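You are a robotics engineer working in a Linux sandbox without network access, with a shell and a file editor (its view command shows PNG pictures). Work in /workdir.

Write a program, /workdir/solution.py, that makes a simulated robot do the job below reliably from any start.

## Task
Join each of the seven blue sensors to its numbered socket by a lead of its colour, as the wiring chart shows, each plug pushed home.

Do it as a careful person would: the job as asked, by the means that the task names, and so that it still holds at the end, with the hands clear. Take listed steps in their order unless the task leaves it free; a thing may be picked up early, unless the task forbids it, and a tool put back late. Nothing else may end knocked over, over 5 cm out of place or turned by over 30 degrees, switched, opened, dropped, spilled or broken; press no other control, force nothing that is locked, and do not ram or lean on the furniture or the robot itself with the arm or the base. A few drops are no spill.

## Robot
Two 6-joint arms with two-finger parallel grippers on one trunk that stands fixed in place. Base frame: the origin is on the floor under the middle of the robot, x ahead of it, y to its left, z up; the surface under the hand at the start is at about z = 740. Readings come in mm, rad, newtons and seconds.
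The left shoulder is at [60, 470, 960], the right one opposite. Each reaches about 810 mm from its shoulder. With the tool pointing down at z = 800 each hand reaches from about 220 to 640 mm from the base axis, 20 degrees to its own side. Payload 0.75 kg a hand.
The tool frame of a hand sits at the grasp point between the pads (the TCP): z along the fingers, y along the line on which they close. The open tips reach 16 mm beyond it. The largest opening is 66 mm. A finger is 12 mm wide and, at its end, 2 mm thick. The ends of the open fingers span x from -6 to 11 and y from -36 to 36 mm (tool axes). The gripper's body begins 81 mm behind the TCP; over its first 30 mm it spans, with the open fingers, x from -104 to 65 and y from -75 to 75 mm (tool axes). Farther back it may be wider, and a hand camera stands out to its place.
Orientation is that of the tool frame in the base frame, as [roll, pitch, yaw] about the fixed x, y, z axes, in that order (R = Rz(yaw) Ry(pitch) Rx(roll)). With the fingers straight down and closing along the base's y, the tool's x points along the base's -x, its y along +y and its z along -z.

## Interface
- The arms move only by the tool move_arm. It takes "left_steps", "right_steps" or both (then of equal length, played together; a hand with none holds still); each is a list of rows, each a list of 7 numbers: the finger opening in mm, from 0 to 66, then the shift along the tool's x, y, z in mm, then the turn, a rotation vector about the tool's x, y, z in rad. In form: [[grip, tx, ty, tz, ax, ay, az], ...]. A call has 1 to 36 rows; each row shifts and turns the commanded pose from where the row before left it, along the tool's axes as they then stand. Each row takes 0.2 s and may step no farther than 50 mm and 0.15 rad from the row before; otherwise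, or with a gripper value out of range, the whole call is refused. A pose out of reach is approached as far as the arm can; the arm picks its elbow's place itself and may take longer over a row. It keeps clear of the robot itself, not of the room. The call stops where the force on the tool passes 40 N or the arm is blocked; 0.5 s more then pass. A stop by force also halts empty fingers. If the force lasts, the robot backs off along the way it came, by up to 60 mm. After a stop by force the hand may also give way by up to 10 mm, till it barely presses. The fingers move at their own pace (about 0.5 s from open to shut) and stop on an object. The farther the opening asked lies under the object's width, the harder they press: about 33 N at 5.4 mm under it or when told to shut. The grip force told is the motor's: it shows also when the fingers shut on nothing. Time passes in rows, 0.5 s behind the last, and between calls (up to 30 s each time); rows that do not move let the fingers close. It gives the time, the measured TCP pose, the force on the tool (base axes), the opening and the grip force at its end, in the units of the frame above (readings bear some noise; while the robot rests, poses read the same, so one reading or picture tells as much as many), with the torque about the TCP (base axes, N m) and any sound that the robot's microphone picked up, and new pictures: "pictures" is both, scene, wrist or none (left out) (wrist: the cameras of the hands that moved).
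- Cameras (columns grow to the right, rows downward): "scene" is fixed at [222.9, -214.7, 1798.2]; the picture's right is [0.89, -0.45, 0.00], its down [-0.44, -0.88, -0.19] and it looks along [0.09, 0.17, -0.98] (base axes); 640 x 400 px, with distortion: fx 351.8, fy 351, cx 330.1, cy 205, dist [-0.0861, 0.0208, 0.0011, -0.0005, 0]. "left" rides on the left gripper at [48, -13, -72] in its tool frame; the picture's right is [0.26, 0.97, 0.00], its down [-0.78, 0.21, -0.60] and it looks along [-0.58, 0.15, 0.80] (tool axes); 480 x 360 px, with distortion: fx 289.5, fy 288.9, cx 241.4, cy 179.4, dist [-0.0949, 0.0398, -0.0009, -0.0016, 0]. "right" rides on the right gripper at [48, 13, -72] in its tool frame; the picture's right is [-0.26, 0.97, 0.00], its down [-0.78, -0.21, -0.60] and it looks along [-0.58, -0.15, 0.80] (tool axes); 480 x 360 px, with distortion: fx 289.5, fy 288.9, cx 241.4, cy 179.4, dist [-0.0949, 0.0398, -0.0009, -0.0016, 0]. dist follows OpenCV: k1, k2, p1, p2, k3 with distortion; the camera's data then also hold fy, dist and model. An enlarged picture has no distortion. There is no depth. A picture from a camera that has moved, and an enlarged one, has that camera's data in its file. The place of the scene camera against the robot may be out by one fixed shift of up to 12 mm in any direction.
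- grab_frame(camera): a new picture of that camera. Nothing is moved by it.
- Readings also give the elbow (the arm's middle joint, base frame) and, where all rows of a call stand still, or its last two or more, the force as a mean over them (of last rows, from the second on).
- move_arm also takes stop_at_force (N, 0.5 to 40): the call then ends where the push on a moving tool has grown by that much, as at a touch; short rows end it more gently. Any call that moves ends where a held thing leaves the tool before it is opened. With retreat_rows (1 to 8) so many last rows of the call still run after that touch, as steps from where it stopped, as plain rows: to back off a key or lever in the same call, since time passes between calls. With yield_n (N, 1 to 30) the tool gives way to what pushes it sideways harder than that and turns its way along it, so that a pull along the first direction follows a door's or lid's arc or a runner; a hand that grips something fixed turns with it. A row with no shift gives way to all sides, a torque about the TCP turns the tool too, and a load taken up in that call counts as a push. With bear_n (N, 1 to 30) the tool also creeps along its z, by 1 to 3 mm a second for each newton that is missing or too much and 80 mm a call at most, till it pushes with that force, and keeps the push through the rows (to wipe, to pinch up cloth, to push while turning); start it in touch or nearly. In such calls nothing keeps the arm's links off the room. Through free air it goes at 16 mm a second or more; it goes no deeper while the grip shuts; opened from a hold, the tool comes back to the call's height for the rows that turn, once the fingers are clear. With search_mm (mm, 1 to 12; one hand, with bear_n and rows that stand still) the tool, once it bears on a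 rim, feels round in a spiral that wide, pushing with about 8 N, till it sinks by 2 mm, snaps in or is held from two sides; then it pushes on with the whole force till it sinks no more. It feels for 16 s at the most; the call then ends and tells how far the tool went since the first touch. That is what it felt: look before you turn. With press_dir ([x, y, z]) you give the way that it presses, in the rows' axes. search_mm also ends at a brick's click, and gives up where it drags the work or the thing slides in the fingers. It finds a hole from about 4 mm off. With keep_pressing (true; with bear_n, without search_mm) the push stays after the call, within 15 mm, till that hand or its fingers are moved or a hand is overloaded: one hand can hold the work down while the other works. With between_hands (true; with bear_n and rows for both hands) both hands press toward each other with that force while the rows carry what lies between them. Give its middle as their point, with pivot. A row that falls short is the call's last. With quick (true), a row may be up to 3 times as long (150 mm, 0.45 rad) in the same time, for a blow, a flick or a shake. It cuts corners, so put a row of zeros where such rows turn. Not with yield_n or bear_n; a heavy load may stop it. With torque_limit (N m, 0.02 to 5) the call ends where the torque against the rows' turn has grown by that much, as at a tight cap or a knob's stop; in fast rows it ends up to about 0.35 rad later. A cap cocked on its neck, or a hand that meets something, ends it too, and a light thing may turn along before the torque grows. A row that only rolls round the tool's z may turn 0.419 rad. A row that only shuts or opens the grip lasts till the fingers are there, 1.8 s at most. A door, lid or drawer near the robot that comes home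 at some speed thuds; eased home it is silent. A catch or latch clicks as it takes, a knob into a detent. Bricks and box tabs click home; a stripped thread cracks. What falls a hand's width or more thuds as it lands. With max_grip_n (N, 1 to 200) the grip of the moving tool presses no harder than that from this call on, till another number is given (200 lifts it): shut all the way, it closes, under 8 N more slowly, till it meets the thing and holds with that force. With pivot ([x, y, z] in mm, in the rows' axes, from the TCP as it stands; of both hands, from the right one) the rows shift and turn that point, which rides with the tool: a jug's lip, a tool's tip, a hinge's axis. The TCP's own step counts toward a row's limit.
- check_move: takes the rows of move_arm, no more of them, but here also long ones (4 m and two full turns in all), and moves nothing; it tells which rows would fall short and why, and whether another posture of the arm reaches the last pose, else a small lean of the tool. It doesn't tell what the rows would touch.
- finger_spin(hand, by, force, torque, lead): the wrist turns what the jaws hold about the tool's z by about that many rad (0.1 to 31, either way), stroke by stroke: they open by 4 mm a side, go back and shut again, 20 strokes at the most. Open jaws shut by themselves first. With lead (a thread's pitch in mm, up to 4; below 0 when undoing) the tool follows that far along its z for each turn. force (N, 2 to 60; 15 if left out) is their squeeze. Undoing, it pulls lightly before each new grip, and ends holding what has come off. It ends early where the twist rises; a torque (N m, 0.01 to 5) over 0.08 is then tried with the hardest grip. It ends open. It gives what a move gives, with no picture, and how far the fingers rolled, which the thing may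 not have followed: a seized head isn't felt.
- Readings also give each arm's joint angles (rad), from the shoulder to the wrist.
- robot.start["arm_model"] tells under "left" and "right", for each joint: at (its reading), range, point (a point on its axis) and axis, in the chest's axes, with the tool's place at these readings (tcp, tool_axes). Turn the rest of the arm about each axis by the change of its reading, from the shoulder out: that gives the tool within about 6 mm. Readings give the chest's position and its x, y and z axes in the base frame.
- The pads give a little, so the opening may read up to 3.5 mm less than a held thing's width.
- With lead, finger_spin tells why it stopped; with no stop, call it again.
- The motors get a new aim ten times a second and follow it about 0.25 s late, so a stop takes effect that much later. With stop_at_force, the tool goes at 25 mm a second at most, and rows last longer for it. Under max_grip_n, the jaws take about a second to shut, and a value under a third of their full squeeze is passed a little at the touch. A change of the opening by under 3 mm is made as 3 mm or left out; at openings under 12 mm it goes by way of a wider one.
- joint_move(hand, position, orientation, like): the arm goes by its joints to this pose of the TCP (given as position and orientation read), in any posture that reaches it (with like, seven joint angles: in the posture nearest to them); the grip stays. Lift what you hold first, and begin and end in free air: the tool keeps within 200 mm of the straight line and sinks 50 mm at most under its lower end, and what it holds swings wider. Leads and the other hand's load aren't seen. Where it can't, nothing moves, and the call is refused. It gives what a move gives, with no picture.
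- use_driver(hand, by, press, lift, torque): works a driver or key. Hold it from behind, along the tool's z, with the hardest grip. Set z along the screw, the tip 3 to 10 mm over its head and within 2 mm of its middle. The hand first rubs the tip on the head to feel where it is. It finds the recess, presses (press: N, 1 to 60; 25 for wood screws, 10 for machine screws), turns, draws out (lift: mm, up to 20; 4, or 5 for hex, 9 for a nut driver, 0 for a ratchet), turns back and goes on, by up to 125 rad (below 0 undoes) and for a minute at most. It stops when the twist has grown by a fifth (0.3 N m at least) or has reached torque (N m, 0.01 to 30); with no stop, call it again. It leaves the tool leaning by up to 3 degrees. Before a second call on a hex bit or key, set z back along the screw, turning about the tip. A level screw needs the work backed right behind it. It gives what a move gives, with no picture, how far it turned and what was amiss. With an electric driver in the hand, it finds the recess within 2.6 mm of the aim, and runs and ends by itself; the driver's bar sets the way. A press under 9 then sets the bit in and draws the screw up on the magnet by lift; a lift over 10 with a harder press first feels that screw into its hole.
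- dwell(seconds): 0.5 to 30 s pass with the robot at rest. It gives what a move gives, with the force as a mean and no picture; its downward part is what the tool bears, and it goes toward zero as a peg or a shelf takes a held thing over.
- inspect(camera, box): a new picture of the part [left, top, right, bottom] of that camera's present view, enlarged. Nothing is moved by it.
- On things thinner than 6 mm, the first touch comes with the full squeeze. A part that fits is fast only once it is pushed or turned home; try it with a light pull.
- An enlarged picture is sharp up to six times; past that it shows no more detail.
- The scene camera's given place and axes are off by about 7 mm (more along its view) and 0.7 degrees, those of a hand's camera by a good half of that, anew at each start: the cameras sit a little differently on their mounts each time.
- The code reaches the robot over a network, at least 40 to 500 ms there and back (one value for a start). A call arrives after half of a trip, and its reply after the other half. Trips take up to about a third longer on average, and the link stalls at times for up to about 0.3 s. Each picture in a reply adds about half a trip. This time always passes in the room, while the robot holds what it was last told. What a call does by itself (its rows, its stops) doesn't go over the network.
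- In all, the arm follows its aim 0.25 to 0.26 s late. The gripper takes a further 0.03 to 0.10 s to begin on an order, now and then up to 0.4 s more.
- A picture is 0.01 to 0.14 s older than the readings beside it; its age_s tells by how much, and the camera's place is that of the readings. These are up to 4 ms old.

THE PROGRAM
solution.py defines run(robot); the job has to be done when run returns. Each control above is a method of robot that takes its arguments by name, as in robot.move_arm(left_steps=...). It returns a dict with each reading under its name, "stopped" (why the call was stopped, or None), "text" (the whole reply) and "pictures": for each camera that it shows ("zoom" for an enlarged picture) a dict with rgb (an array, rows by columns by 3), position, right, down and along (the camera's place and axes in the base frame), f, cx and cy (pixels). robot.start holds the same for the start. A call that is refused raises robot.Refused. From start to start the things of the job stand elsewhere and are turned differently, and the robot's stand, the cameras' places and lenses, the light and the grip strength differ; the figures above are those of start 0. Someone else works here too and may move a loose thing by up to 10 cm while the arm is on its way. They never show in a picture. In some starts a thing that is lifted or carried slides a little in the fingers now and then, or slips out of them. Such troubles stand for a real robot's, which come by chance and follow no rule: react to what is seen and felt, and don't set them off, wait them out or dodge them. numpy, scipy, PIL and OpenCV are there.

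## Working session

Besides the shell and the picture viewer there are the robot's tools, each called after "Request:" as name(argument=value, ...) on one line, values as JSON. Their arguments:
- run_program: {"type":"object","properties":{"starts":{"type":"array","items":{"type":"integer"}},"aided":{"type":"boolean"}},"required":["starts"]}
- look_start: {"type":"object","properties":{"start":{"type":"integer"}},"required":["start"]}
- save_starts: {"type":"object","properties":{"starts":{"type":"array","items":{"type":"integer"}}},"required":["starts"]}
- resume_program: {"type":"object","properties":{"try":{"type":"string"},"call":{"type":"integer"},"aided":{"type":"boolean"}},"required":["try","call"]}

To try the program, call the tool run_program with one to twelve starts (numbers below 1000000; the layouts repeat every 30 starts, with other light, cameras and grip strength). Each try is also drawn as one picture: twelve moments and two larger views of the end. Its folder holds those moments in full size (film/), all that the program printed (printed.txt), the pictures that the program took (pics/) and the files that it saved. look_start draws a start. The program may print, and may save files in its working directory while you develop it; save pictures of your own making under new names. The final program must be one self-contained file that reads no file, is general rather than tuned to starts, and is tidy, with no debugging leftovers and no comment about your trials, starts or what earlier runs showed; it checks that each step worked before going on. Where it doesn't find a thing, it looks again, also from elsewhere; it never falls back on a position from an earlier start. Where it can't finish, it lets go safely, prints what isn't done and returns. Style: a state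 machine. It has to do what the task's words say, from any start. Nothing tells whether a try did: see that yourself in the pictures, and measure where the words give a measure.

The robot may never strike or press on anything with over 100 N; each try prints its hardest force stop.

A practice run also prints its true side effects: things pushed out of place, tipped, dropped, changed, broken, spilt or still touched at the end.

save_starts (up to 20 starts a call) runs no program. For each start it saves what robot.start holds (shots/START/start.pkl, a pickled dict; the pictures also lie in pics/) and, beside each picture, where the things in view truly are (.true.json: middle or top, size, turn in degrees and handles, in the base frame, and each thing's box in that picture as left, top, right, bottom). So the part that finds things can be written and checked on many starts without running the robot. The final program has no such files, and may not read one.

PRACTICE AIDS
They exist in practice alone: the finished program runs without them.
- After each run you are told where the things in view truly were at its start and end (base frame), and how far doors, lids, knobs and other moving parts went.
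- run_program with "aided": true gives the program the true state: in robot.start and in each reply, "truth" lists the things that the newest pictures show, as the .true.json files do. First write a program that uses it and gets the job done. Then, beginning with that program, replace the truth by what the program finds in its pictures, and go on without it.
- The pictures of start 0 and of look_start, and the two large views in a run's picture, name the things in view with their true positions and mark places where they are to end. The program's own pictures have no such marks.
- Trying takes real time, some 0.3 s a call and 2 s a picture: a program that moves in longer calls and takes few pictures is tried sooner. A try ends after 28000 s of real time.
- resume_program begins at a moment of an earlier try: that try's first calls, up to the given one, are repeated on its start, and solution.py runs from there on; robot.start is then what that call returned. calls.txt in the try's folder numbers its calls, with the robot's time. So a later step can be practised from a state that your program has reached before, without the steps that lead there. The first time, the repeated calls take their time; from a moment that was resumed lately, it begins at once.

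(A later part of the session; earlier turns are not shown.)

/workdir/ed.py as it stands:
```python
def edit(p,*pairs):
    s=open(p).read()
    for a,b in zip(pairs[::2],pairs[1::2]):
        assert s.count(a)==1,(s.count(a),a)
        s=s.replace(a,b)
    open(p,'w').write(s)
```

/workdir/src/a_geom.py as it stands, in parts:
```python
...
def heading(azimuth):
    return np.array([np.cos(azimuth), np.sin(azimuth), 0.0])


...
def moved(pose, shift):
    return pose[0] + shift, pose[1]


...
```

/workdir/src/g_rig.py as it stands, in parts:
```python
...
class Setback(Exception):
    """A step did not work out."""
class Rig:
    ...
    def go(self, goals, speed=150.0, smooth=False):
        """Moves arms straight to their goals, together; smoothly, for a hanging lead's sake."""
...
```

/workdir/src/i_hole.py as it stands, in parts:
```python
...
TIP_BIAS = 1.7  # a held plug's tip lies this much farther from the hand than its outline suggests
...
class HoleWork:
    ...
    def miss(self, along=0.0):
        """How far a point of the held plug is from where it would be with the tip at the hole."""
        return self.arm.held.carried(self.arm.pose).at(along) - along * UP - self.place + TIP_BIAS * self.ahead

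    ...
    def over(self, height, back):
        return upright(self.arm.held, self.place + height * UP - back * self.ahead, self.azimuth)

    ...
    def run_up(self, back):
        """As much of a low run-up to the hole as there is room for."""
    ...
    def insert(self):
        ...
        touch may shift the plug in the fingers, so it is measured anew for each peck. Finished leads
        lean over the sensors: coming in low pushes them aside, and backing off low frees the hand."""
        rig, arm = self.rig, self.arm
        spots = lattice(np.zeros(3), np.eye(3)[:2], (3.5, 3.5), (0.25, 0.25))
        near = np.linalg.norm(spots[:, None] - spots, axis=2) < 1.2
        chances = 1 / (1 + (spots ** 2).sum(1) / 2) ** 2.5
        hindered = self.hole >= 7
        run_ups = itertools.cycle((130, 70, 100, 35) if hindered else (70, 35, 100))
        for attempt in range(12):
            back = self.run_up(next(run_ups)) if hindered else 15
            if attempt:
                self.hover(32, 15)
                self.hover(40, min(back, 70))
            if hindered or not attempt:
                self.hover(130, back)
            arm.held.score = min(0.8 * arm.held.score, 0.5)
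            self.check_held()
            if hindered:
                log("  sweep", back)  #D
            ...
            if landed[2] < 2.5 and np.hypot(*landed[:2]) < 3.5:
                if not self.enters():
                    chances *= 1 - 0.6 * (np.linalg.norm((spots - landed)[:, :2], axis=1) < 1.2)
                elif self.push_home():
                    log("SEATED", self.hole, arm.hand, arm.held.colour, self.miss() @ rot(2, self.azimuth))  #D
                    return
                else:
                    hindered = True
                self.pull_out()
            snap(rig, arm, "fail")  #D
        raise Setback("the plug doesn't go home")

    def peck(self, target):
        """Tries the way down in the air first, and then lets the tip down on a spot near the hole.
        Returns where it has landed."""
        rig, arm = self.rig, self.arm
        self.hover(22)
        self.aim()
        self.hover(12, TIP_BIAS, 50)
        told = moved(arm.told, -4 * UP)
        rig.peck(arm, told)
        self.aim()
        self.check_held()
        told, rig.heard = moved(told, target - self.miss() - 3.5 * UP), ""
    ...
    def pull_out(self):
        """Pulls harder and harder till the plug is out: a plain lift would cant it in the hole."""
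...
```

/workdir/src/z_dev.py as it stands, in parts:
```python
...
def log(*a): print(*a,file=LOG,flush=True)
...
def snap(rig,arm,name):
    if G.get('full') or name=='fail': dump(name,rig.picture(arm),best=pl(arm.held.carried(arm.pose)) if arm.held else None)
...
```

```bash
cd /workdir; awk '/== plug_sensor t1340/,/== choose_lead t2339/' runs/066_start253/log.txt | grep -E "peck|push|SETBACK|==|SEATED" | cut -c1-120; ls runs/066_start253 | grep -v ck | head -30; cat t19.py
```

```text
== plug_sensor t1340#778
  peck 13 [0.00 0.00 0.00] [-0.73 4.7 -0.87]
  peck 13 [0.00 0.00 0.00] [0.58 1.8 3.0]
  peck 13 [0.00 0.00 0.00] [0.27 2.1 2.8]
  peck 13 [0.00 0.00 0.00] [0.45 1.6 3.1]
  peck 13 [0.00 0.00 0.00] [1.40 2.0 3.0]
  peck 13 [0.00 0.00 0.00] [0.77 2.0 3.1]
  peck 13 [0.00 0.00 0.00] [3.1 -2.4 -0.36]
  peck 13 [0.00 0.00 0.00] [1.19 3.0 3.0]
  peck 13 [0.00 0.00 0.00] [0.81 1.5 3.2]
  peck 13 [0.00 0.00 0.00] [0.99 3.8 2.6]
  peck 13 [0.00 0.00 0.00] [0.89 3.6 3.1]
  peck 13 [0.00 0.00 0.00] [0.66 2.1 3.2]
SETBACK the plug doesn't go home | l [443.0 -17.0 967.0] 2.5 r [584.0 -170.0 832.0] 13.2
== recover t1566#960
== hang_lead t1570#961
== take_hanging t1582#966
== plug_sensor t1602#978
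  peck 13 [0.00 0.00 0.00] [1.8 1.7 2.9]
  peck 13 [0.00 0.00 0.00] [1.9 1.6 3.2]
  peck 13 [0.00 0.00 0.00] [1.21 2.7 3.1]
  peck 13 [0.00 0.00 0.00] [0.80 1.9 3.1]
  peck 13 [0.00 0.00 0.00] [1.49 1.38 3.1]
  peck 13 [0.00 0.00 0.00] [0.08 2.6 3.1]
  peck 13 [0.00 0.00 0.00] [0.32 2.7 3.1]
  peck 13 [0.00 0.00 0.00] [2.0 -0.50 2.7]
  peck 13 [0.00 0.00 0.00] [2.9 2.4 3.2]
  peck 13 [0.00 0.00 0.00] [1.37 0.87 3.1]
  peck 13 [0.00 0.00 0.00] [1.16 2.2 3.4]
  peck 13 [0.00 0.00 0.00] [-0.61 2.8 3.2]
SETBACK the plug doesn't go home | l [441.0 -19.0 970.0] 2.5 r [583.0 -170.0 831.0] 13.2
== recover t1833#1163
== hang_lead t1836#1164
== take_hanging t1849#1169
== plug_sensor t1876#1183
  peck 13 [0.00 0.00 0.00] [0.80 2.1 3.2]
  peck 13 [0.00 0.00 0.00] [1.6 0.86 3.1]
  peck 13 [0.00 0.00 0.00] [2.1 2.0 3.2]
  peck 13 [0.00 0.00 0.00] [-0.24 3.7 2.8]
  peck 13 [0.00 0.00 0.00] [1.01 2.0 3.1]
  peck 13 [0.00 0.00 0.00] [-0.02 3.1 3.0]
  peck 13 [0.00 0.00 0.00] [1.8 2.7 3.1]
  peck 13 [0.00 0.00 0.00] [1.04 1.49 3.1]
  peck 13 [0.00 0.00 0.00] [1.6 2.6 3.2]
  peck 13 [0.00 0.00 0.00] [1.6 2.8 3.2]
  peck 13 [0.00 0.00 0.00] [1.47 2.5 3.2]
  peck 13 [0.00 0.00 0.00] [2.2 1.7 3.3]
SETBACK the plug doesn't go home | l [443.0 -18.0 969.0] 2.5 r [585.0 -169.0 831.0] 13.2
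== recover t2109#1368
== hang_lead t2112#1369
== take_hanging t2125#1374
== plug_sensor t2156#1391
SETBACK the plug has shifted in the fingers | l [445.0 -70.0 970.0] 2.5 r [570.0 -300.0 953.0] 12.9
== recover t2177#1401
== hang_lead t2177#1401
== take_hanging t2192#1406
== plug_sensor t2213#1418
  peck 13 [0.00 0.00 0.00] [-0.98 5.6 2.4]
  peck 13 [0.00 0.00 0.00] [-0.18 0.27 -2.2]
    push 5 2.7 [0.81 0.35] [1.39 0.46] 
    push 10 6.2 [0.28 0.49] [0.64 0.46] 
    push 14 7.3 [0.39 1.44] [0.08 -0.22] 
    push 17 11.4 [-0.18 1.50] [-0.48 0.20] heard: snap
    push 19 11.6 [-0.01 1.5] [-0.17 0.15] heard: snap
SEATED 13 right yellow [1.25 0.36 -11.5]
== hand_over t2278#1458
== plug_socket t2302#1472
  peck 5 [0.00 0.00 0.00] [-0.09 0.23 -2.3]
    push 5 3.3 [-0.48 -0.59] [-0.03 -0.41] 
    push 10 5.5 [-0.22 -0.36] [0.34 -0.02] 
    push 14 6.7 [0.35 -0.48] [0.40 -0.09] 
    push 17 7.3 [0.40 -0.64] [0.39 -0.02] 
    push 20 11.4 [0.36 -0.87] [0.47 -0.34] heard: snap
    push 20 11.7 [1.17 -0.50] [0.00 -0.02] heard: snap
SEATED 5 right yellow [0.09 -0.72 -11.3]
== choose_lead t2339#1496
calls.txt
film
film.png
log.txt
p002_plug.pkl
p003_plug.pkl
p004_plug.pkl
p005_plug.pkl
p006_plug.pkl
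p007_plug.pkl
p008_plug.pkl
p009_s.pkl
p010_plug.pkl
p011_plug.pkl
p012_fail.pkl
p013_plug.pkl
p014_plug.pkl
p015_plug.pkl
p016_plug.pkl
p017_plug.pkl
p018_plug.pkl
p019_plug.pkl
p020_s.pkl
p022_plug.pkl
p023_plug.pkl
p024_plug.pkl
p025_plug.pkl
p026_plug.pkl
p027_plug.pkl
p028_s.pkl
from dev import *
import os
ims=[]
for a in sys.argv[2:]:
    s,ns=a.split(':')
    for n in ns.split(','):
        v=lv(glob.glob(f'runs/{sys.argv[1]}_start{s}/p{int(n):03d}_*.pkl')[0])
        k=int(os.environ.get("W",316))/v.size[0]; im=cv2.resize(v.rgb[:,:,::-1],None,fx=k,fy=k,interpolation=cv2.INTER_AREA)
        if hasattr(v,'guess'): drawplug(im,v,mkplug(v.best or v.guess),k,(0,0,255) if v.best else (255,0,255))
        cv2.putText(im,f'{s} {n} '+(f'{v.best[3]:.2f}' if getattr(v,'best',None) else ''),(4,16),0,.5,(0,255,0),2); ims.append(im)
sheet(ims,"v/a.png",int(os.environ.get("C",6)))
```

```bash
cd /workdir; ls runs/066_start253 | grep -E "^p(1[3-9]|2|3)" | tr '\n' ' '; W=480 C=3 python3 t19.py 066 253:141,145,149,153,156,159
```

```text
p130_plug.pkl p131_plug.pkl p132_plug.pkl p133_plug.pkl p134_plug.pkl p135_plug.pkl p136_plug.pkl p137_plug.pkl p138_s.pkl p139_plug.pkl p140_plug.pkl p141_fail.pkl p142_plug.pkl p143_plug.pkl p144_plug.pkl p145_fail.pkl p146_plug.pkl p147_plug.pkl p148_plug.pkl p149_fail.pkl p150_plug.pkl p151_plug.pkl p152_plug.pkl p153_fail.pkl p154_plug.pkl p155_plug.pkl p156_fail.pkl p157_plug.pkl p158_plug.pkl p159_plug.pkl p160_plug.pkl p161_fail.pkl p162_plug.pkl p163_plug.pkl p164_fail.pkl p165_plug.pkl p166_plug.pkl p167_plug.pkl p168_fail.pkl p169_plug.pkl p170_plug.pkl p171_fail.pkl p172_plug.pkl p173_plug.pkl p174_plug.pkl p175_fail.pkl p176_plug.pkl p177_plug.pkl p178_fail.pkl p179_plug.pkl p180_plug.pkl p181_plug.pkl p182_plug.pkl p183_fail.pkl p184_x.pkl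 p185_x.pkl p186_x.pkl p187_s.pkl p188_plug.pkl p189_plug.pkl p190_plug.pkl p191_plug.pkl p192_plug.pkl p193_s.pkl p194_plug.pkl p195_plug.pkl p196_fail.pkl p197_plug.pkl p198_plug.pkl p199_plug.pkl p200_plug.pkl p201_fail.pkl p202_plug.pkl p203_plug.pkl p204_fail.pkl p205_plug.pkl p206_plug.pkl p207_plug.pkl p208_plug.pkl p209_fail.pkl p210_plug.pkl p211_plug.pkl p212_fail.pkl p213_plug.pkl p214_plug.pkl p215_plug.pkl p216_plug.pkl p217_fail.pkl p218_plug.pkl p219_plug.pkl p220_fail.pkl p221_plug.pkl p222_plug.pkl p223_plug.pkl p224_plug.pkl p225_fail.pkl p226_plug.pkl p227_plug.pkl p228_fail.pkl p229_plug.pkl p230_plug.pkl p231_plug.pkl p232_plug.pkl p233_fail.pkl p234_plug.pkl p235_plug.pkl p236_fail.pkl p237_plug.pkl p238_plug.pkl p239_plug.pkl p240_plug.pkl p241_fail.pkl p242_x.pkl p243_x.pkl p244_x.pkl p245_s.pkl p246_plug.pkl p247_plug.pkl p248_plug.pkl p249_plug.pkl p250_plug.pkl p251_plug.pkl p252_s.pkl p253_plug.pkl p254_plug.pkl p255_fail.pkl p256_plug.pkl p257_plug.pkl p258_plug.pkl p259_plug.pkl p260_fail.pkl p261_plug.pkl p262_plug.pkl p263_fail.pkl p264_plug.pkl p265_plug.pkl p266_plug.pkl p267_plug.pkl p268_fail.pkl p269_plug.pkl p270_plug.pkl p271_fail.pkl p272_plug.pkl p273_plug.pkl p274_plug.pkl p275_plug.pkl p276_fail.pkl p277_plug.pkl p278_plug.pkl p279_fail.pkl p280_plug.pkl p281_plug.pkl p282_plug.pkl p283_plug.pkl p284_fail.pkl p285_plug.pkl p286_plug.pkl p287_fail.pkl p288_plug.pkl p289_plug.pkl p290_plug.pkl p291_plug.pkl p292_fail.pkl p293_plug.pkl p294_plug.pkl p295_fail.pkl p296_plug.pkl p297_plug.pkl p298_plug.pkl p299_plug.pkl p300_fail.pkl p301_x.pkl p302_x.pkl p303_x.pkl p304_s.pkl p305_plug.pkl p306_plug.pkl p307_plug.pkl p308_plug.pkl p309_plug.pkl p310_plug.pkl p311_plug.pkl p312_plug.pkl p313_s.pkl p314_plug.pkl p315_plug.pkl p316_x.pkl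 p317_x.pkl p318_x.pkl p319_s.pkl p320_plug.pkl p321_plug.pkl p322_plug.pkl p323_plug.pkl p324_plug.pkl p325_s.pkl p326_plug.pkl p327_plug.pkl p328_fail.pkl p329_plug.pkl p330_plug.pkl p331_plug.pkl p332_plug.pkl p333_plug.pkl p334_plug.pkl p335_plug.pkl p336_plug.pkl p337_plug.pkl p338_plug.pkl p339_plug.pkl p340_s.pkl p341_s.pkl 
```

View /workdir/v/a.png

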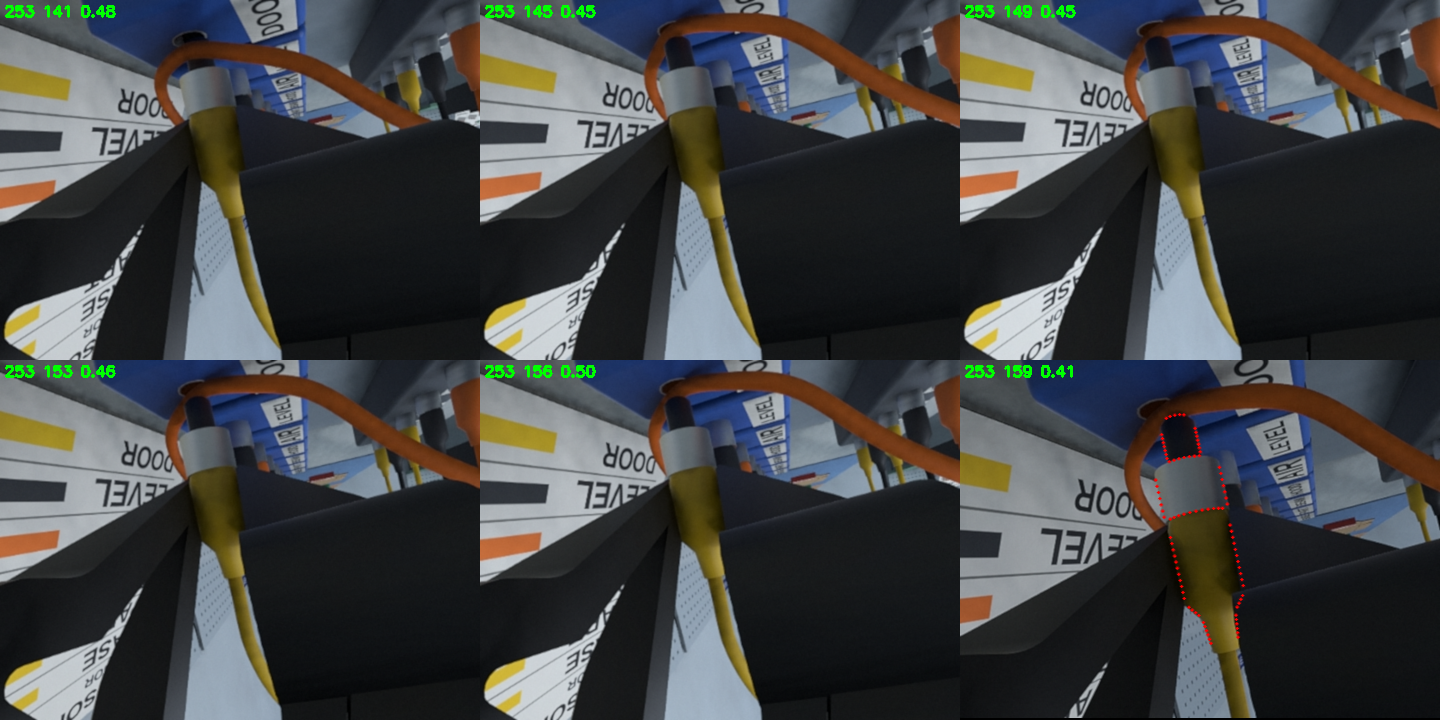

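```bash
cd /workdir; W=700 C=2 python3 t19.py 066 253:138,184,325,328; cat src/z_dev.py
```

```text
import pickle, traceback, time
np.set_printoptions(precision=1,suppress=True,linewidth=200,formatter={'float':lambda v:f'{v:.2f}' if abs(v)<1.5 else f'{v:.1f}'})
LOG=open('log.txt','w'); DEG=np.r_[1,1,1,57.3,57.3,57.3]; G={'n':0,'clock':0,'calls':0}
def log(*a): print(*a,file=LOG,flush=True)
def now(): return f"t{G['clock']:.0f}#{G['calls']}"
def dump(name,view,**kw):
    G['n']+=1; d={k:v for k,v in view.__dict__.items() if k in ('p','R','f','c','dist','size')}; d['rgb']=cv2.imencode('.png',view.rgb)[1]; d.update(kw)
    rig=G['job'].rig; pickle.dump((name,'',d,rig.panel.__dict__ if rig.panel else None),open(f"p{G['n']:03d}_{name}.pkl",'wb'))
def pl(p): return p and (p.colour,p.tip,p.axis,p.score)
def keep(view,guess,best,light): dump('plug',view,guess=pl(guess),best=pl(best),light=light); log(f"   p{G['n']:03d}")
def keepsight(view,d,ok,arm):
    if G.get('full') or not ok: dump('sight',view,d=d); log(f"   p{G['n']:03d}")
def keepsurvey(S,best):
    k=best[-1] if len(best)>1 else None; log('survey',round(best[0],1),f"s{G['n']+1:03d}",' '.join(f'{p.colour[0]}{p.score:.2f}' for p in S.plugs))
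    im=np.clip(S.rgb[:,:,::-1]*(130/np.median(S.rgb)),0,255).astype(np.uint8).copy()
    for p in S.plugs: cv2.circle(im,tuple((p.at(0.)[:2]-S.low).astype(int).tolist()),5,(0,0,255) if k and p is k.plug else (255,0,0),2)
    G['n']+=1; cv2.imwrite(f"s{G['n']:03d}.jpg",im.transpose(1,0,2)[::-1,::-1])
def snap(rig,arm,name):
    if G.get('full') or name=='fail': dump(name,rig.picture(arm),best=pl(arm.held.carried(arm.pose)) if arm.held else None)
def overview(rig,force=False):
    if True: dump('s',rig.close_up(None,rig.panel.world([-50,0,850]),230))
def setback(job,e):
    log('SETBACK',e,'|',*[f'{a.hand[0]} {a.pose[0].round()} {a.gap}' for a in job.rig.arms]); rig=job.rig
    if rig.panel:
        dump('x',rig.picture())
        for a in rig.arms:
            if not a.parked: dump('x',rig.picture(a))
    log(f"   p{G['n']:03d}")
class Spy:
    def __init__(s,robot): s.r=robot; s.start=robot.start; s.Refused=robot.Refused
    def __getattr__(s,name):
        def f(**kw):
            r=getattr(s.r,name)(**kw); G['calls']+=1; G['clock']=r.get('clock',G['clock'])
            extra=[l for l in r.get('text','').split('\n') if l and not l.startswith(('left_','right_','left joints','right joints','chest','clock','stops so','new pic','enlarged','heard: snap'))]
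            if name not in ('inspect','grab_frame') and (r['stopped'] or extra): log('NOTE',now(),name,r['stopped'],extra)
            return r
        return f
class Pk(pickle.Pickler):
    def persistent_id(s,o):
        if isinstance(o,Spy): return 'SPY'
        if o is BY_PLUG: return 'BY_PLUG'
        if o is BY_CABLE: return 'BY_CABLE'
        if isinstance(o,type) and globals().get(o.__name__) is o and o.__module__==__name__: return o.__name__
        if isinstance(o,np.ndarray) and o.size>50000: return 'NONE'
class Up(pickle.Unpickler):
    def persistent_load(s,k): return G['spy'] if k=='SPY' else None if k=='NONE' else globals()[k]
def checkpoint(job,state):
    log('==',state,now()); Pk(open(f"c{G['calls']:04d}_{state}.ck",'wb')).dump((job,state,G['n'],G['calls']))
def run(robot):
    t=time.time(); G['spy']=Spy(robot); G['full']=FULL; state='find_panel'
    if RESUME:
        import io,base64
        job,state,G['n'],G['calls']=Up(io.BytesIO(base64.b64decode(RESUME))).load()
    else: job=Job(G['spy'])
    G['job']=job
    try: job.run(state)
    except Exception as e:
        log(traceback.format_exc()); print('EXC',repr(e))
        for a in job.rig.arms: log(a.hand,a.pose[0],a.q,a.gap); dump('end',job.rig.picture(a))
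    overview(job.rig,True); print('done',job.done,now(),round(time.time()-t))
```

View /workdir/v/a.png

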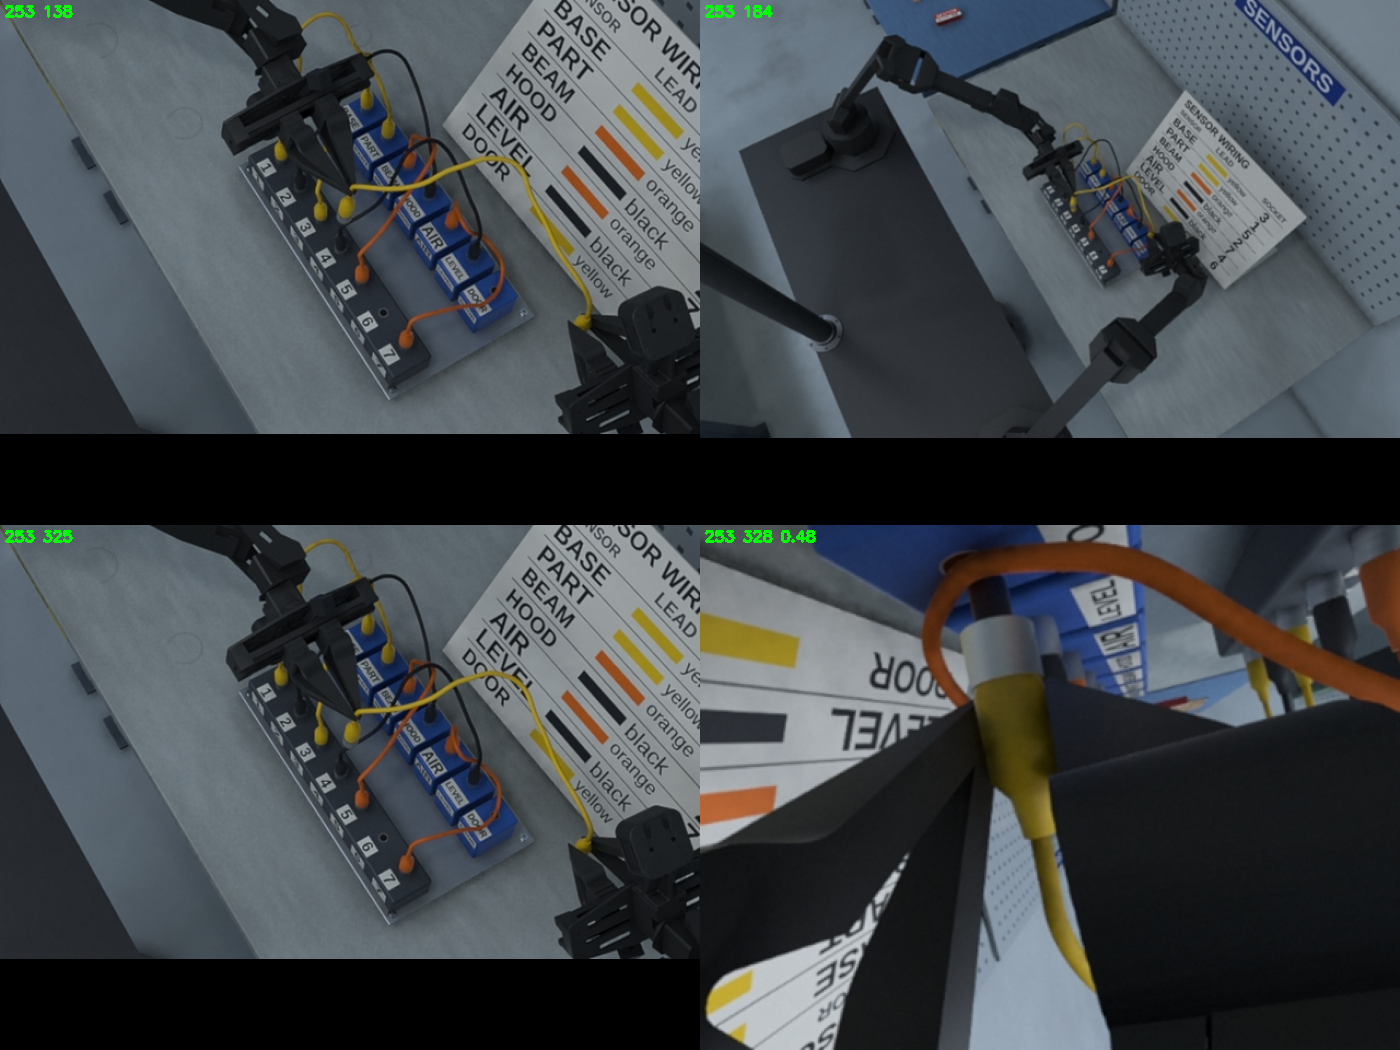

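```bash
cd /workdir; mkdir -p old/src066 && cp src/*.py old/src066/; cat src/f_arm.py; sed -n 1,162p src/a_geom.py
```

```text
# ---------------------------------------------------------------- the arms

# Balls (x, y, z, radius) that fill the hand behind the fingers' ends, in tool axes.
HAND_BALLS = np.array([[x, y, -97, 19] for x in (-12, 12) for y in (-58, -20, 20, 58)]
                      + [[0, -17, -52, 17], [0, 17, -52, 17], [50, 0, -92, 16], [-48, 0, -108, 20],
                         [-83, -8, -100, 22], [-83, 8, -100, 22], [0, 0, -140, 36], [0, 0, -195, 38]], float)
# Balls that fill a finger, with y counted from its pad.
FINGER_BALLS = np.array([[2.5, -3, 12, 7], [2, 2.5, -5, 9], [0, 7.5, -25, 13], [0, 12.5, -45, 17]])
DESK = (-300, -650, 0), (182, 650, 835)  # the box on which the arms stand


def jacobian(hand, q):
    pose = forward(hand, q)
    return np.stack([pose_change(pose, forward(hand, q + s)) / 1e-5 for s in 1e-5 * np.eye(6)], 1)


def with_tool_at(hand, q, place):
    """Joint angles with the wrist as in q that put the tool at a place, or as near as they can."""
    q = q.copy()
    for _ in range(12):
        p = forward(hand, q)[0]
        if np.linalg.norm(place - p) < 0.05:
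            break
        J = np.stack([(forward(hand, q + s)[0] - p) / 1e-4 for s in 1e-4 * np.eye(6)[:3]], 1)
        q[:3] += np.clip(np.linalg.solve(J.T @ J + 200 * np.eye(3), J.T @ (place - p)), -0.3, 0.3)
        q[:3] = np.clip(q[:3], JOINT_LOW[:3] + 0.03, JOINT_HIGH[:3] - 0.03)
    return q


def box_distance(points, low, high):
    d = np.maximum(np.asarray(low) - points, points - np.asarray(high))
    return np.linalg.norm(np.maximum(d, 0), axis=-1) + np.minimum(d.max(-1), 0)


class Arm:
    """One arm. It is steered in joint angles, each led by what friction and sag hold it back."""

    DRAG = np.array([1.8, 12.0, 6.5, 2.0, 3.0, 2.0]) * 1e-3
    SAG = np.array([0.0, 15.0, 5.0, 2.0, -1.0, 0.0]) * 1e-3
    FINE = np.array([0.5, 0.7, 0.8, 3.0, 2.0, 4.0]) * 1e-3
    STIFFNESS = np.array([55.0, 350.0, 300.0, 100.0, 48.0, 13.0]) * 1e3

    def __init__(self, start, hand, calibration):
        self.hand, self.side, self.calibration = hand, SIDE[hand], calibration
        self.take(start)
        self.told, self.opening = self.reading, 66.0
        self.lead = np.stack([-self.DRAG, self.DRAG]) - self.SAG
        view, (p, R) = View(start["pictures"][hand]), forward(hand, self.q)
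        self.lens, self.mount = view, (R.T @ (view.p - p), R.T @ view.R)
        self.light = np.median(view.rgb[:len(view.rgb) // 2], axis=(0, 1))
        self.grip = self.held = self.parking = None
        self.adrift = False  # a stop has left the told pose unknown

    def take(self, reply):
        def value(name):
            return np.array(reply[f"{self.hand}_{name}"], float)

        self.reading = value("position"), Rotation.from_euler("xyz", value("orientation")).as_matrix()
        self.q = self.merged(np.delete(value("joint angles"), 2), self.reading)
        self.force, self.gap = value("contact_force"), float(value("finger_gap"))

    def merged(self, q, pose):
        """The joint angles that best agree with a reading of them and one of the tool's pose."""
        weights = 5e-4 / np.array([0.15, 0.15, 0.15, 8e-4, 8e-4, 8e-4])
        J = jacobian(self.hand, q) * weights[:, None]
        gap = pose_change(forward(self.hand, q), pose) * weights
        return q + np.linalg.solve(J.T @ J + np.eye(6), J.T @ gap)

    @property
    def parked(self):
        return abs(self.q - self.parking).max() < 0.2

    @property
    def holds(self):
        return self.grip is not None and self.grip.gaps[0] < self.gap < self.grip.gaps[1]

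    @property
    def pose(self):
        return self.calibration.tool(self.hand, self.q)

    @property
    def camera(self):
        return self.calibration.camera(self.hand, self.q, self.mount)

    def joints(self, pose):
        """Joint angles for a pose, or None if it is out of reach."""
        q = self.calibration.joints(self.hand, *pose)
        return q if q is not None and (q > JOINT_LOW + 0.02).all() and (q < JOINT_HIGH - 0.02).all() else None

    def placed(self, place, q=None):
        """Joint angles that take the tool to a place, with the wrist as it is, or as in q."""
        return with_tool_at(self.hand, self.q if q is None else q, np.array(place, float))

    def balls(self, q):
        """Middles and radii of balls that fill the hand and the forearm."""
        p, R = self.calibration.tool(self.hand, q)
        elbow = shoulder(self.hand) + rot(2, self.side * q[0]) @ rot(1, q[1]) @ UPPER_ARM
        forearm = np.linspace(elbow, p - R[:, 2] * HAND_LENGTH, 7)[:-1]
        return np.vstack([p + HAND_BALLS[:, :3] @ R.T, forearm]), np.r_[HAND_BALLS[:, 3], [36.0] * 6]

    def way(self, start, end, shares):
        """Joint angles on the way on which the tool goes straight and the wrist's joints turn evenly."""
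        a, b = forward(self.hand, start)[0], forward(self.hand, end)[0]
        return [with_tool_at(self.hand, start + (end - start) * s, a + (b - a) * s) for s in shares]

    def led(self, q, way):
        share = 0.5 + 0.5 * np.clip(way / self.FINE, -1, 1) ** 3
        return q + self.lead[0] * (1 - share) + self.lead[1] * share

    def learn_lead(self, goal, way):
        miss = np.clip(goal - self.q, -0.008, 0.008) * np.array([0.6, 0.7, 0.7, 0.2, 0.3, 0.2])
        self.lead[0] += miss * np.where(way < 0, 1, 0.5)
        self.lead[1] += miss * np.where(way > 0, 1, 0.5)


class Grip:
    """A way to hold a lead: the place (mm from the plug's tip), whether the tip points to the hand
    camera's side (1) or away from it (-1), and the finger gaps that show it to be held."""

    def __init__(self, place, sign, gaps):
        self.place, self.sign, self.gaps = place, sign, gaps

    def pose(self, plug, toward, angle, depth):
        """The tool pose with the fingers coming along toward, at an angle to the plug's tip."""
        across = unit(toward - (toward @ plug.axis) * plug.axis)
        z = np.sin(angle) * across - np.cos(angle) * plug.axis
        x = -self.sign * (np.sin(angle) * plug.axis + np.cos(angle) * across)
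        R = np.stack([x, np.cross(z, x), z], 1)
        return plug.at(self.place) - R @ [2.5, 0, depth], R


BY_PLUG = Grip(31.0, 1, (9.5, 16.5))
BY_CABLE = Grip(66.0, -1, (1.0, 7.0))
import contextlib
import functools
import itertools

import cv2
import numpy as np
from scipy import ndimage
from scipy.optimize import least_squares, linear_sum_assignment
from scipy.spatial.transform import Rotation

HANDS = ("left", "right")
SIDE = {"left": -1, "right": 1}
UP = np.array([0.0, 0.0, 1.0])
TABLE = 740.0
DEGREE = np.pi / 180


def unit(v):
    v = np.asarray(v, float)
    return v / np.linalg.norm(v, axis=-1, keepdims=True)


def turn(rotvec):
    return cv2.Rodrigues(np.asarray(rotvec, float))[0]


def turn_of(R):
    return Rotation.from_matrix(R).as_rotvec()


def rot(axis, a):
    c, s = np.cos(a), np.sin(a)
    if axis == 0:
        return np.array([[1, 0, 0], [0, c, -s], [0, s, c]])
    if axis == 1:
        return np.array([[c, 0, s], [0, 1, 0], [-s, 0, c]])
    return np.array([[c, -s, 0], [s, c, 0], [0, 0, 1]])


def heading(azimuth):
    return np.array([np.cos(azimuth), np.sin(azimuth), 0.0])


def onto(a, b):
    """The least rotation that turns one direction into another."""
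    axis = np.cross(a, b)
    return turn(axis / np.sinc(np.arccos(np.clip(a @ b, -1, 1)) / np.pi))


def leaning(azimuth, lean, side=1):
    """Tool axes with the fingers leaning from straight down toward an azimuth.
    With side 1 the hand camera is on the underside, with -1 on the upper side."""
    h = heading(azimuth)
    z = np.sin(lean) * h - np.cos(lean) * UP
    x = -side * (np.cos(lean) * h + np.sin(lean) * UP)
    return np.stack([x, np.cross(z, x), z], 1)


# ---------------------------------------------------------------- arm kinematics

UPPER_ARM = np.array([60.0, 0.0, 300.0])
FOREARM = 300.0
HAND_LENGTH = 199.7
TOOL_AT_ZERO = np.array([[0, 0, 1.0], [0, 1, 0], [-1, 0, 0]])
JOINT_LOW = np.array([-3.054, -1.815, 0.3, -3.054, -1.833, -3.054])
JOINT_HIGH = np.array([3.054, 1.222, 3.107, 3.054, 2.199, 3.054])


def shoulder(hand):
    return np.array([60.0, -470.0 * SIDE[hand], 960.0])


def forward(hand, q):
    s = SIDE[hand]
    upper = rot(2, s * q[0]) @ rot(1, q[1])
    fore = upper @ rot(1, q[2] - np.pi / 2)
    R = fore @ rot(0, s * q[3]) @ rot(1, q[4]) @ rot(0, s * q[5]) @ TOOL_AT_ZERO
    return shoulder(hand) + upper @ UPPER_ARM + fore[:, 0] * FOREARM + R[:, 2] * HAND_LENGTH, R


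def inverse(hand, p, R, bend=1):
    """Joint angles for a tool pose (bend: sign of the wrist's pitch), or None."""
    s = SIDE[hand]
    w = p - R[:, 2] * HAND_LENGTH - shoulder(hand)
    length, crook = np.linalg.norm(UPPER_ARM), np.arctan2(UPPER_ARM[0], UPPER_ARM[2])
    c = (w @ w - length ** 2 - FOREARM ** 2) / (2 * length * FOREARM)
    if abs(c) > 1:
        return None
    e = np.arccos(c)
    waist = np.arctan2(w[1], w[0])
    lift = np.arctan2(np.hypot(w[0], w[1]), w[2]) - crook - np.arctan2(
        FOREARM * np.sin(e), length + FOREARM * np.cos(e))
    M = (rot(2, waist) @ rot(1, lift + e + crook - np.pi / 2)).T @ R @ TOOL_AT_ZERO.T
    return np.array([s * waist, lift, e + crook, s * np.arctan2(bend * M[1, 0], -bend * M[2, 0]),
                     bend * np.arccos(np.clip(M[0, 0], -1, 1)),
                     s * np.arctan2(bend * M[0, 1], bend * M[0, 2])])


# ---------------------------------------------------------------- cameras

class View:
    """A picture with its camera: place p and axes R (right, down, along as columns)."""

    def __init__(self, picture):
        self.rgb = np.asarray(picture["rgb"])
        self.p = np.array(picture["position"], float)
        u, _, v = np.linalg.svd(np.stack([picture[k] for k in ("right", "down", "along")], 1))
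        self.R = u @ v
        self.f = np.array([picture["f"], picture.get("fy", picture["f"])], float)
        self.c = np.array([picture["cx"], picture["cy"]], float)
        dist = picture.get("dist")
        self.dist = np.zeros(5) if dist is None else np.array(dist, float)
        self.size = np.array(self.rgb.shape[1::-1])

    def project(self, points, pose=None):
        p, R = pose or (self.p, self.R)
        d = (np.asarray(points, float) - p) @ R
        z = np.maximum(d[..., 2], 1.0)
        x, y = np.clip(d[..., 0] / z, -3, 3), np.clip(d[..., 1] / z, -3, 3)
        k1, k2, p1, p2, _ = self.dist
        r2 = np.minimum(x * x + y * y, 2.0)
        g = 1 + k1 * r2 + k2 * r2 * r2
        return np.stack([x * g + 2 * p1 * x * y + p2 * (r2 + 2 * x * x),
                         y * g + p1 * (r2 + 2 * y * y) + 2 * p2 * x * y], -1) * self.f + self.c

    def rays(self, pixels):
        n = (np.asarray(pixels, float).reshape(-1, 1, 2) - self.c) / self.f
        n = cv2.undistortPointsIter(n, np.eye(3), self.dist, None, None, (3, 20, 1e-8))[:, 0]
        return np.c_[n, np.ones(len(n))] @ self.R.T

    def on_level(self, pixels, z):
        d = self.rays(pixels)
        return self.p + d * ((z - self.p[2]) / d[:, 2])[:, None]

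    def inside(self, pixels, margin=0):
        return ((pixels >= margin) & (pixels <= self.size - 1 - margin)).all(-1)

    def sample(self, points, image=None):
        return sample(self.rgb if image is None else image, self.project(points))


def sample(image, pixels):
    """Bilinear samples of an image at an array of pixel positions."""
    flat = np.asarray(pixels, np.float32).reshape(-1, 2)
    grid = np.zeros(((len(flat) // 512 + 1) * 512, 2), np.float32)
    grid[:len(flat)] = flat
    out = cv2.remap(image, grid.reshape(-1, 512, 2), None, cv2.INTER_LINEAR,
                    borderMode=cv2.BORDER_REPLICATE)
    return out.reshape(len(grid), -1)[:len(flat)].reshape(pixels.shape[:-1] + image.shape[2:])


def nudged(pose, d):
    """A pose shifted by d[:3] and turned about its own place by d[3:]."""
    return pose[0] + d[:3], turn(d[3:]) @ pose[1]


def moved(pose, shift):
    return pose[0] + shift, pose[1]


def pose_change(a, b):
    return np.r_[b[0] - a[0], turn_of(b[1] @ a[1].T)]
```

```bash
cd /workdir; sed -n 1,60p src/b_panel.py; grep -h "peck" runs/06[1-6]_start*/log.txt | awk '{print $2, $NF}' | tr -d ']' | awk '{h=($1>=7)?"sensor":"socket"; z=$2; b=(z>4.5)?"hi":(z>2)?"cable":(z>1)?"1-2":(z>-1.5)?"rim":"in"; c[h" "b]++} END{for(k in c) print k, c[k]}' | sort
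```

```text
# ---------------------------------------------------------------- the panel

PITCH, ROW_GAP = 44.0, 115.0
SOCKET_TOP, SENSOR_TOP = TABLE + 38.0, TABLE + 52.0
# Holes 0-6 are the sockets and 7-13 the sensors, each from left to right, about the panel's middle.
HOLES = np.array([[(r - 0.5) * ROW_GAP, (3 - k) * PITCH, (SOCKET_TOP, SENSOR_TOP)[r]]
                  for r in (0, 1) for k in range(7)])


class Panel:
    def __init__(self, middle, yaw):
        self.p, self.R, self.yaw = np.array([middle[0], middle[1], 0.0]), rot(2, yaw), yaw
        self.holes = self.world(HOLES)

    def world(self, points):
        return np.asarray(points, float) @ self.R.T + self.p

    def local(self, points):
        return (np.asarray(points, float) - self.p) @ self.R

    def covers(self, point):
        return (abs(self.local(point)[:2]) < [80, 158]).all()

    def distance(self, points):
        points = self.local(points)
        return np.minimum(box_distance(points, (-90, -158, 0), (-38, 158, SOCKET_TOP)),
                          box_distance(points, (25, -152, 0), (77, 152, SENSOR_TOP)))


def spot_panel(view):
    """The panel's rough place, from its row of blue sensors, or None."""
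    r, g, b = np.moveaxis(cv2.blur(view.rgb, (2, 2)).astype(np.float32), -1, 0)
    blue = ramp((b - r) / (b + r + 10), 0.25, 0.45) * (b > 1.25 * g)
    sensors = HOLES[7:, None]
    on = (sensors + [[10, -10, 0], [10, 10, 0], [-7, -10, 0], [-7, 10, 0]]).reshape(-1, 3)
    off = np.vstack([sensors[:, 0] + [-23, 0, 0], sensors[:, 0] + [42, 0, 0], HOLES[:7]])
    ends = sensors[[0, 6]] + [[[10, 44, 0]], [[10, -44, 0]]]
    best = 0.45, None
    middles = lattice(np.array([480.0, 0, 0]), np.eye(3)[:2], (180, 300), (5, 5))
    for yaw in np.radians([0, -6, 6, -12, 12]):
        def share(points):
            return view.sample(middles[:, None] + points.reshape(-1, 3) @ rot(2, yaw).T, blue).mean(1)

        scores = share(on) - share(off) - 0.1 * share(ends)
        if scores.max() > best[0]:
            best = scores.max(), Panel(middles[scores.argmax()], yaw)
    return best[1]


def fit_pose(view, spread, points, pixels, normals=None, noise=0.3, start=None):
    """Robust correction of a camera's pose from image points (or edge points with their
    normals), under a prior covariance. Returns it with its covariance and the residuals."""
    prior, pose = np.linalg.inv(spread), (view.p, view.R)
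    d = np.zeros(6) if start is None else start.copy()
    steps = np.diag([0.01] * 3 + [1e-5] * 3)

    def residual(x):
        r = view.project(points, nudged(pose, x)) - pixels
sensor cable 35
sensor hi 3
sensor in 191
sensor rim 90
socket hi 8
socket in 202
socket rim 83
```

```bash
cd /workdir; python3 - <<'E'
from ed import edit
edit('src/i_hole.py',
'''        for attempt in range(12):
            back = self.run_up(next(run_ups)) if hindered else 15
''','''        for attempt in range(12):
            back = self.run_up(next(run_ups)) if hindered else 15
''',
'''                self.pull_out()
            snap(rig, arm, "fail")  #D
        raise Setback("the plug doesn't go home")
''','''                self.pull_out()
            snap(rig, arm, "fail")  #D
            if 2 < landed[2] < 6 and attempt % 4 < 3:
                self.wipe(self.azimuth + np.pi + 2.4 * attempt)
                hindered = False
        raise Setback("the plug doesn't go home")

    def wipe(self, azimuth):
        """Draws the plug's tip past the hole, to push aside a cable that lies on it."""
        way, beside = heading(azimuth), 5 * heading(azimuth + np.pi / 2)
        for along, height in ((0, 15), (-12, 15), (-12, 0), (14, 0), (14, 15)):
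            self.rig.go({self.arm: moved(self.over(height, TIP_BIAS), beside + along * way)}, 40)
            log("  wipe", way, self.miss(), self.arm.force)  #D
            if along == 14: snap(self.rig, self.arm, "fail")  #D
''')
E
./mk 0 066_start253 978
```

```text
runs/066_start253/c0978_plug_sensor.ck
2124 solution.py
```

Request:
resume_program(try="066_start253", call=978)

```text
start 253: the program ran to its end; ended at 2440 s after 608 calls; force stops 0; side effects: none; picture: runs/067_start253/film.png
truly, at the start (base frame, mm): yellow sensor lead middle [303.0, 278.0, 742.0]; yellow plug middle [344.0, 171.0, 747.0], turned 29.0 degrees; yellow plug middle [376.0, 188.0, 747.0], turned 32.0 degrees; yellow sensor lead middle [344.0, -420.0, 743.0]; yellow plug middle [330.0, -304.0, 747.0], turned 176.0 degrees; yellow plug middle [370.0, -306.0, 747.0], turned -3.0 degrees; orange sensor lead middle [328.0, 199.0, 744.0]; orange plug middle [349.0, 89.0, 747.0], turned -157.0 degrees; orange plug middle [388.0, 96.0, 747.0], turned -158.0 degrees; black sensor lead middle [350.0, -307.0, 745.0]; black plug middle [350.0, -192.0, 747.0], turned 171.0 degrees; black plug middle [390.0, -198.0, 747.0], turned 171.0 degrees; orange sensor lead middle [539.0, 301.0, 743.0]; orange plug middle [503.0, 191.0, 747.0], turned -9.0 degrees; orange plug middle [542.0, 186.0, 747.0], turned 173.0 degrees; black sensor lead middle [656.0, 272.0, 743.0]
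truly, at the end (base frame, mm): yellow sensor lead middle [536.0, -129.0, 901.0]; yellow plug middle [585.0, -182.0, 811.0], turned -18.0 degrees; yellow plug middle [469.0, -138.0, 797.0], turned -136.0 degrees; yellow sensor lead middle [529.0, 48.0, 911.0]; yellow plug middle [585.0, 82.0, 811.0], turned 51.0 degrees; yellow plug middle [470.0, -6.0, 797.0], turned 103.0 degrees; orange sensor lead middle [561.0, -168.0, 838.0]; orange plug middle [585.0, -94.0, 811.0], turned 144.0 degrees; orange plug middle [470.0, -182.0, 797.0], turned 49.0 degrees; black sensor lead middle [556.0, 30.0, 887.0]; black plug middle [585.0, -50.0, 811.0], turned 85.0 degrees; black plug middle [469.0, 38.0, 797.0], turned 79.0 degrees; orange sensor lead middle [531.0, -63.0, 910.0]; orange plug middle [469.0, -94.0, 797.0], turned 79.0 degrees; orange plug middle [585.0, -6.0, 811.0], turned 123.0 degrees; black sensor lead middle [537.0, -80.0, 906.0]
plug_sensor: the plug has shifted in the fingers
plug_sensor: the plug has shifted in the fingers
plug_sensor: the plug has shifted in the fingers
plug_sensor: the plug has shifted in the fingers
plug_sensor: the plug has shifted in the fingers
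done [2, 1, 3, 4, 0, 5, 6] t2440#1586 1055
```

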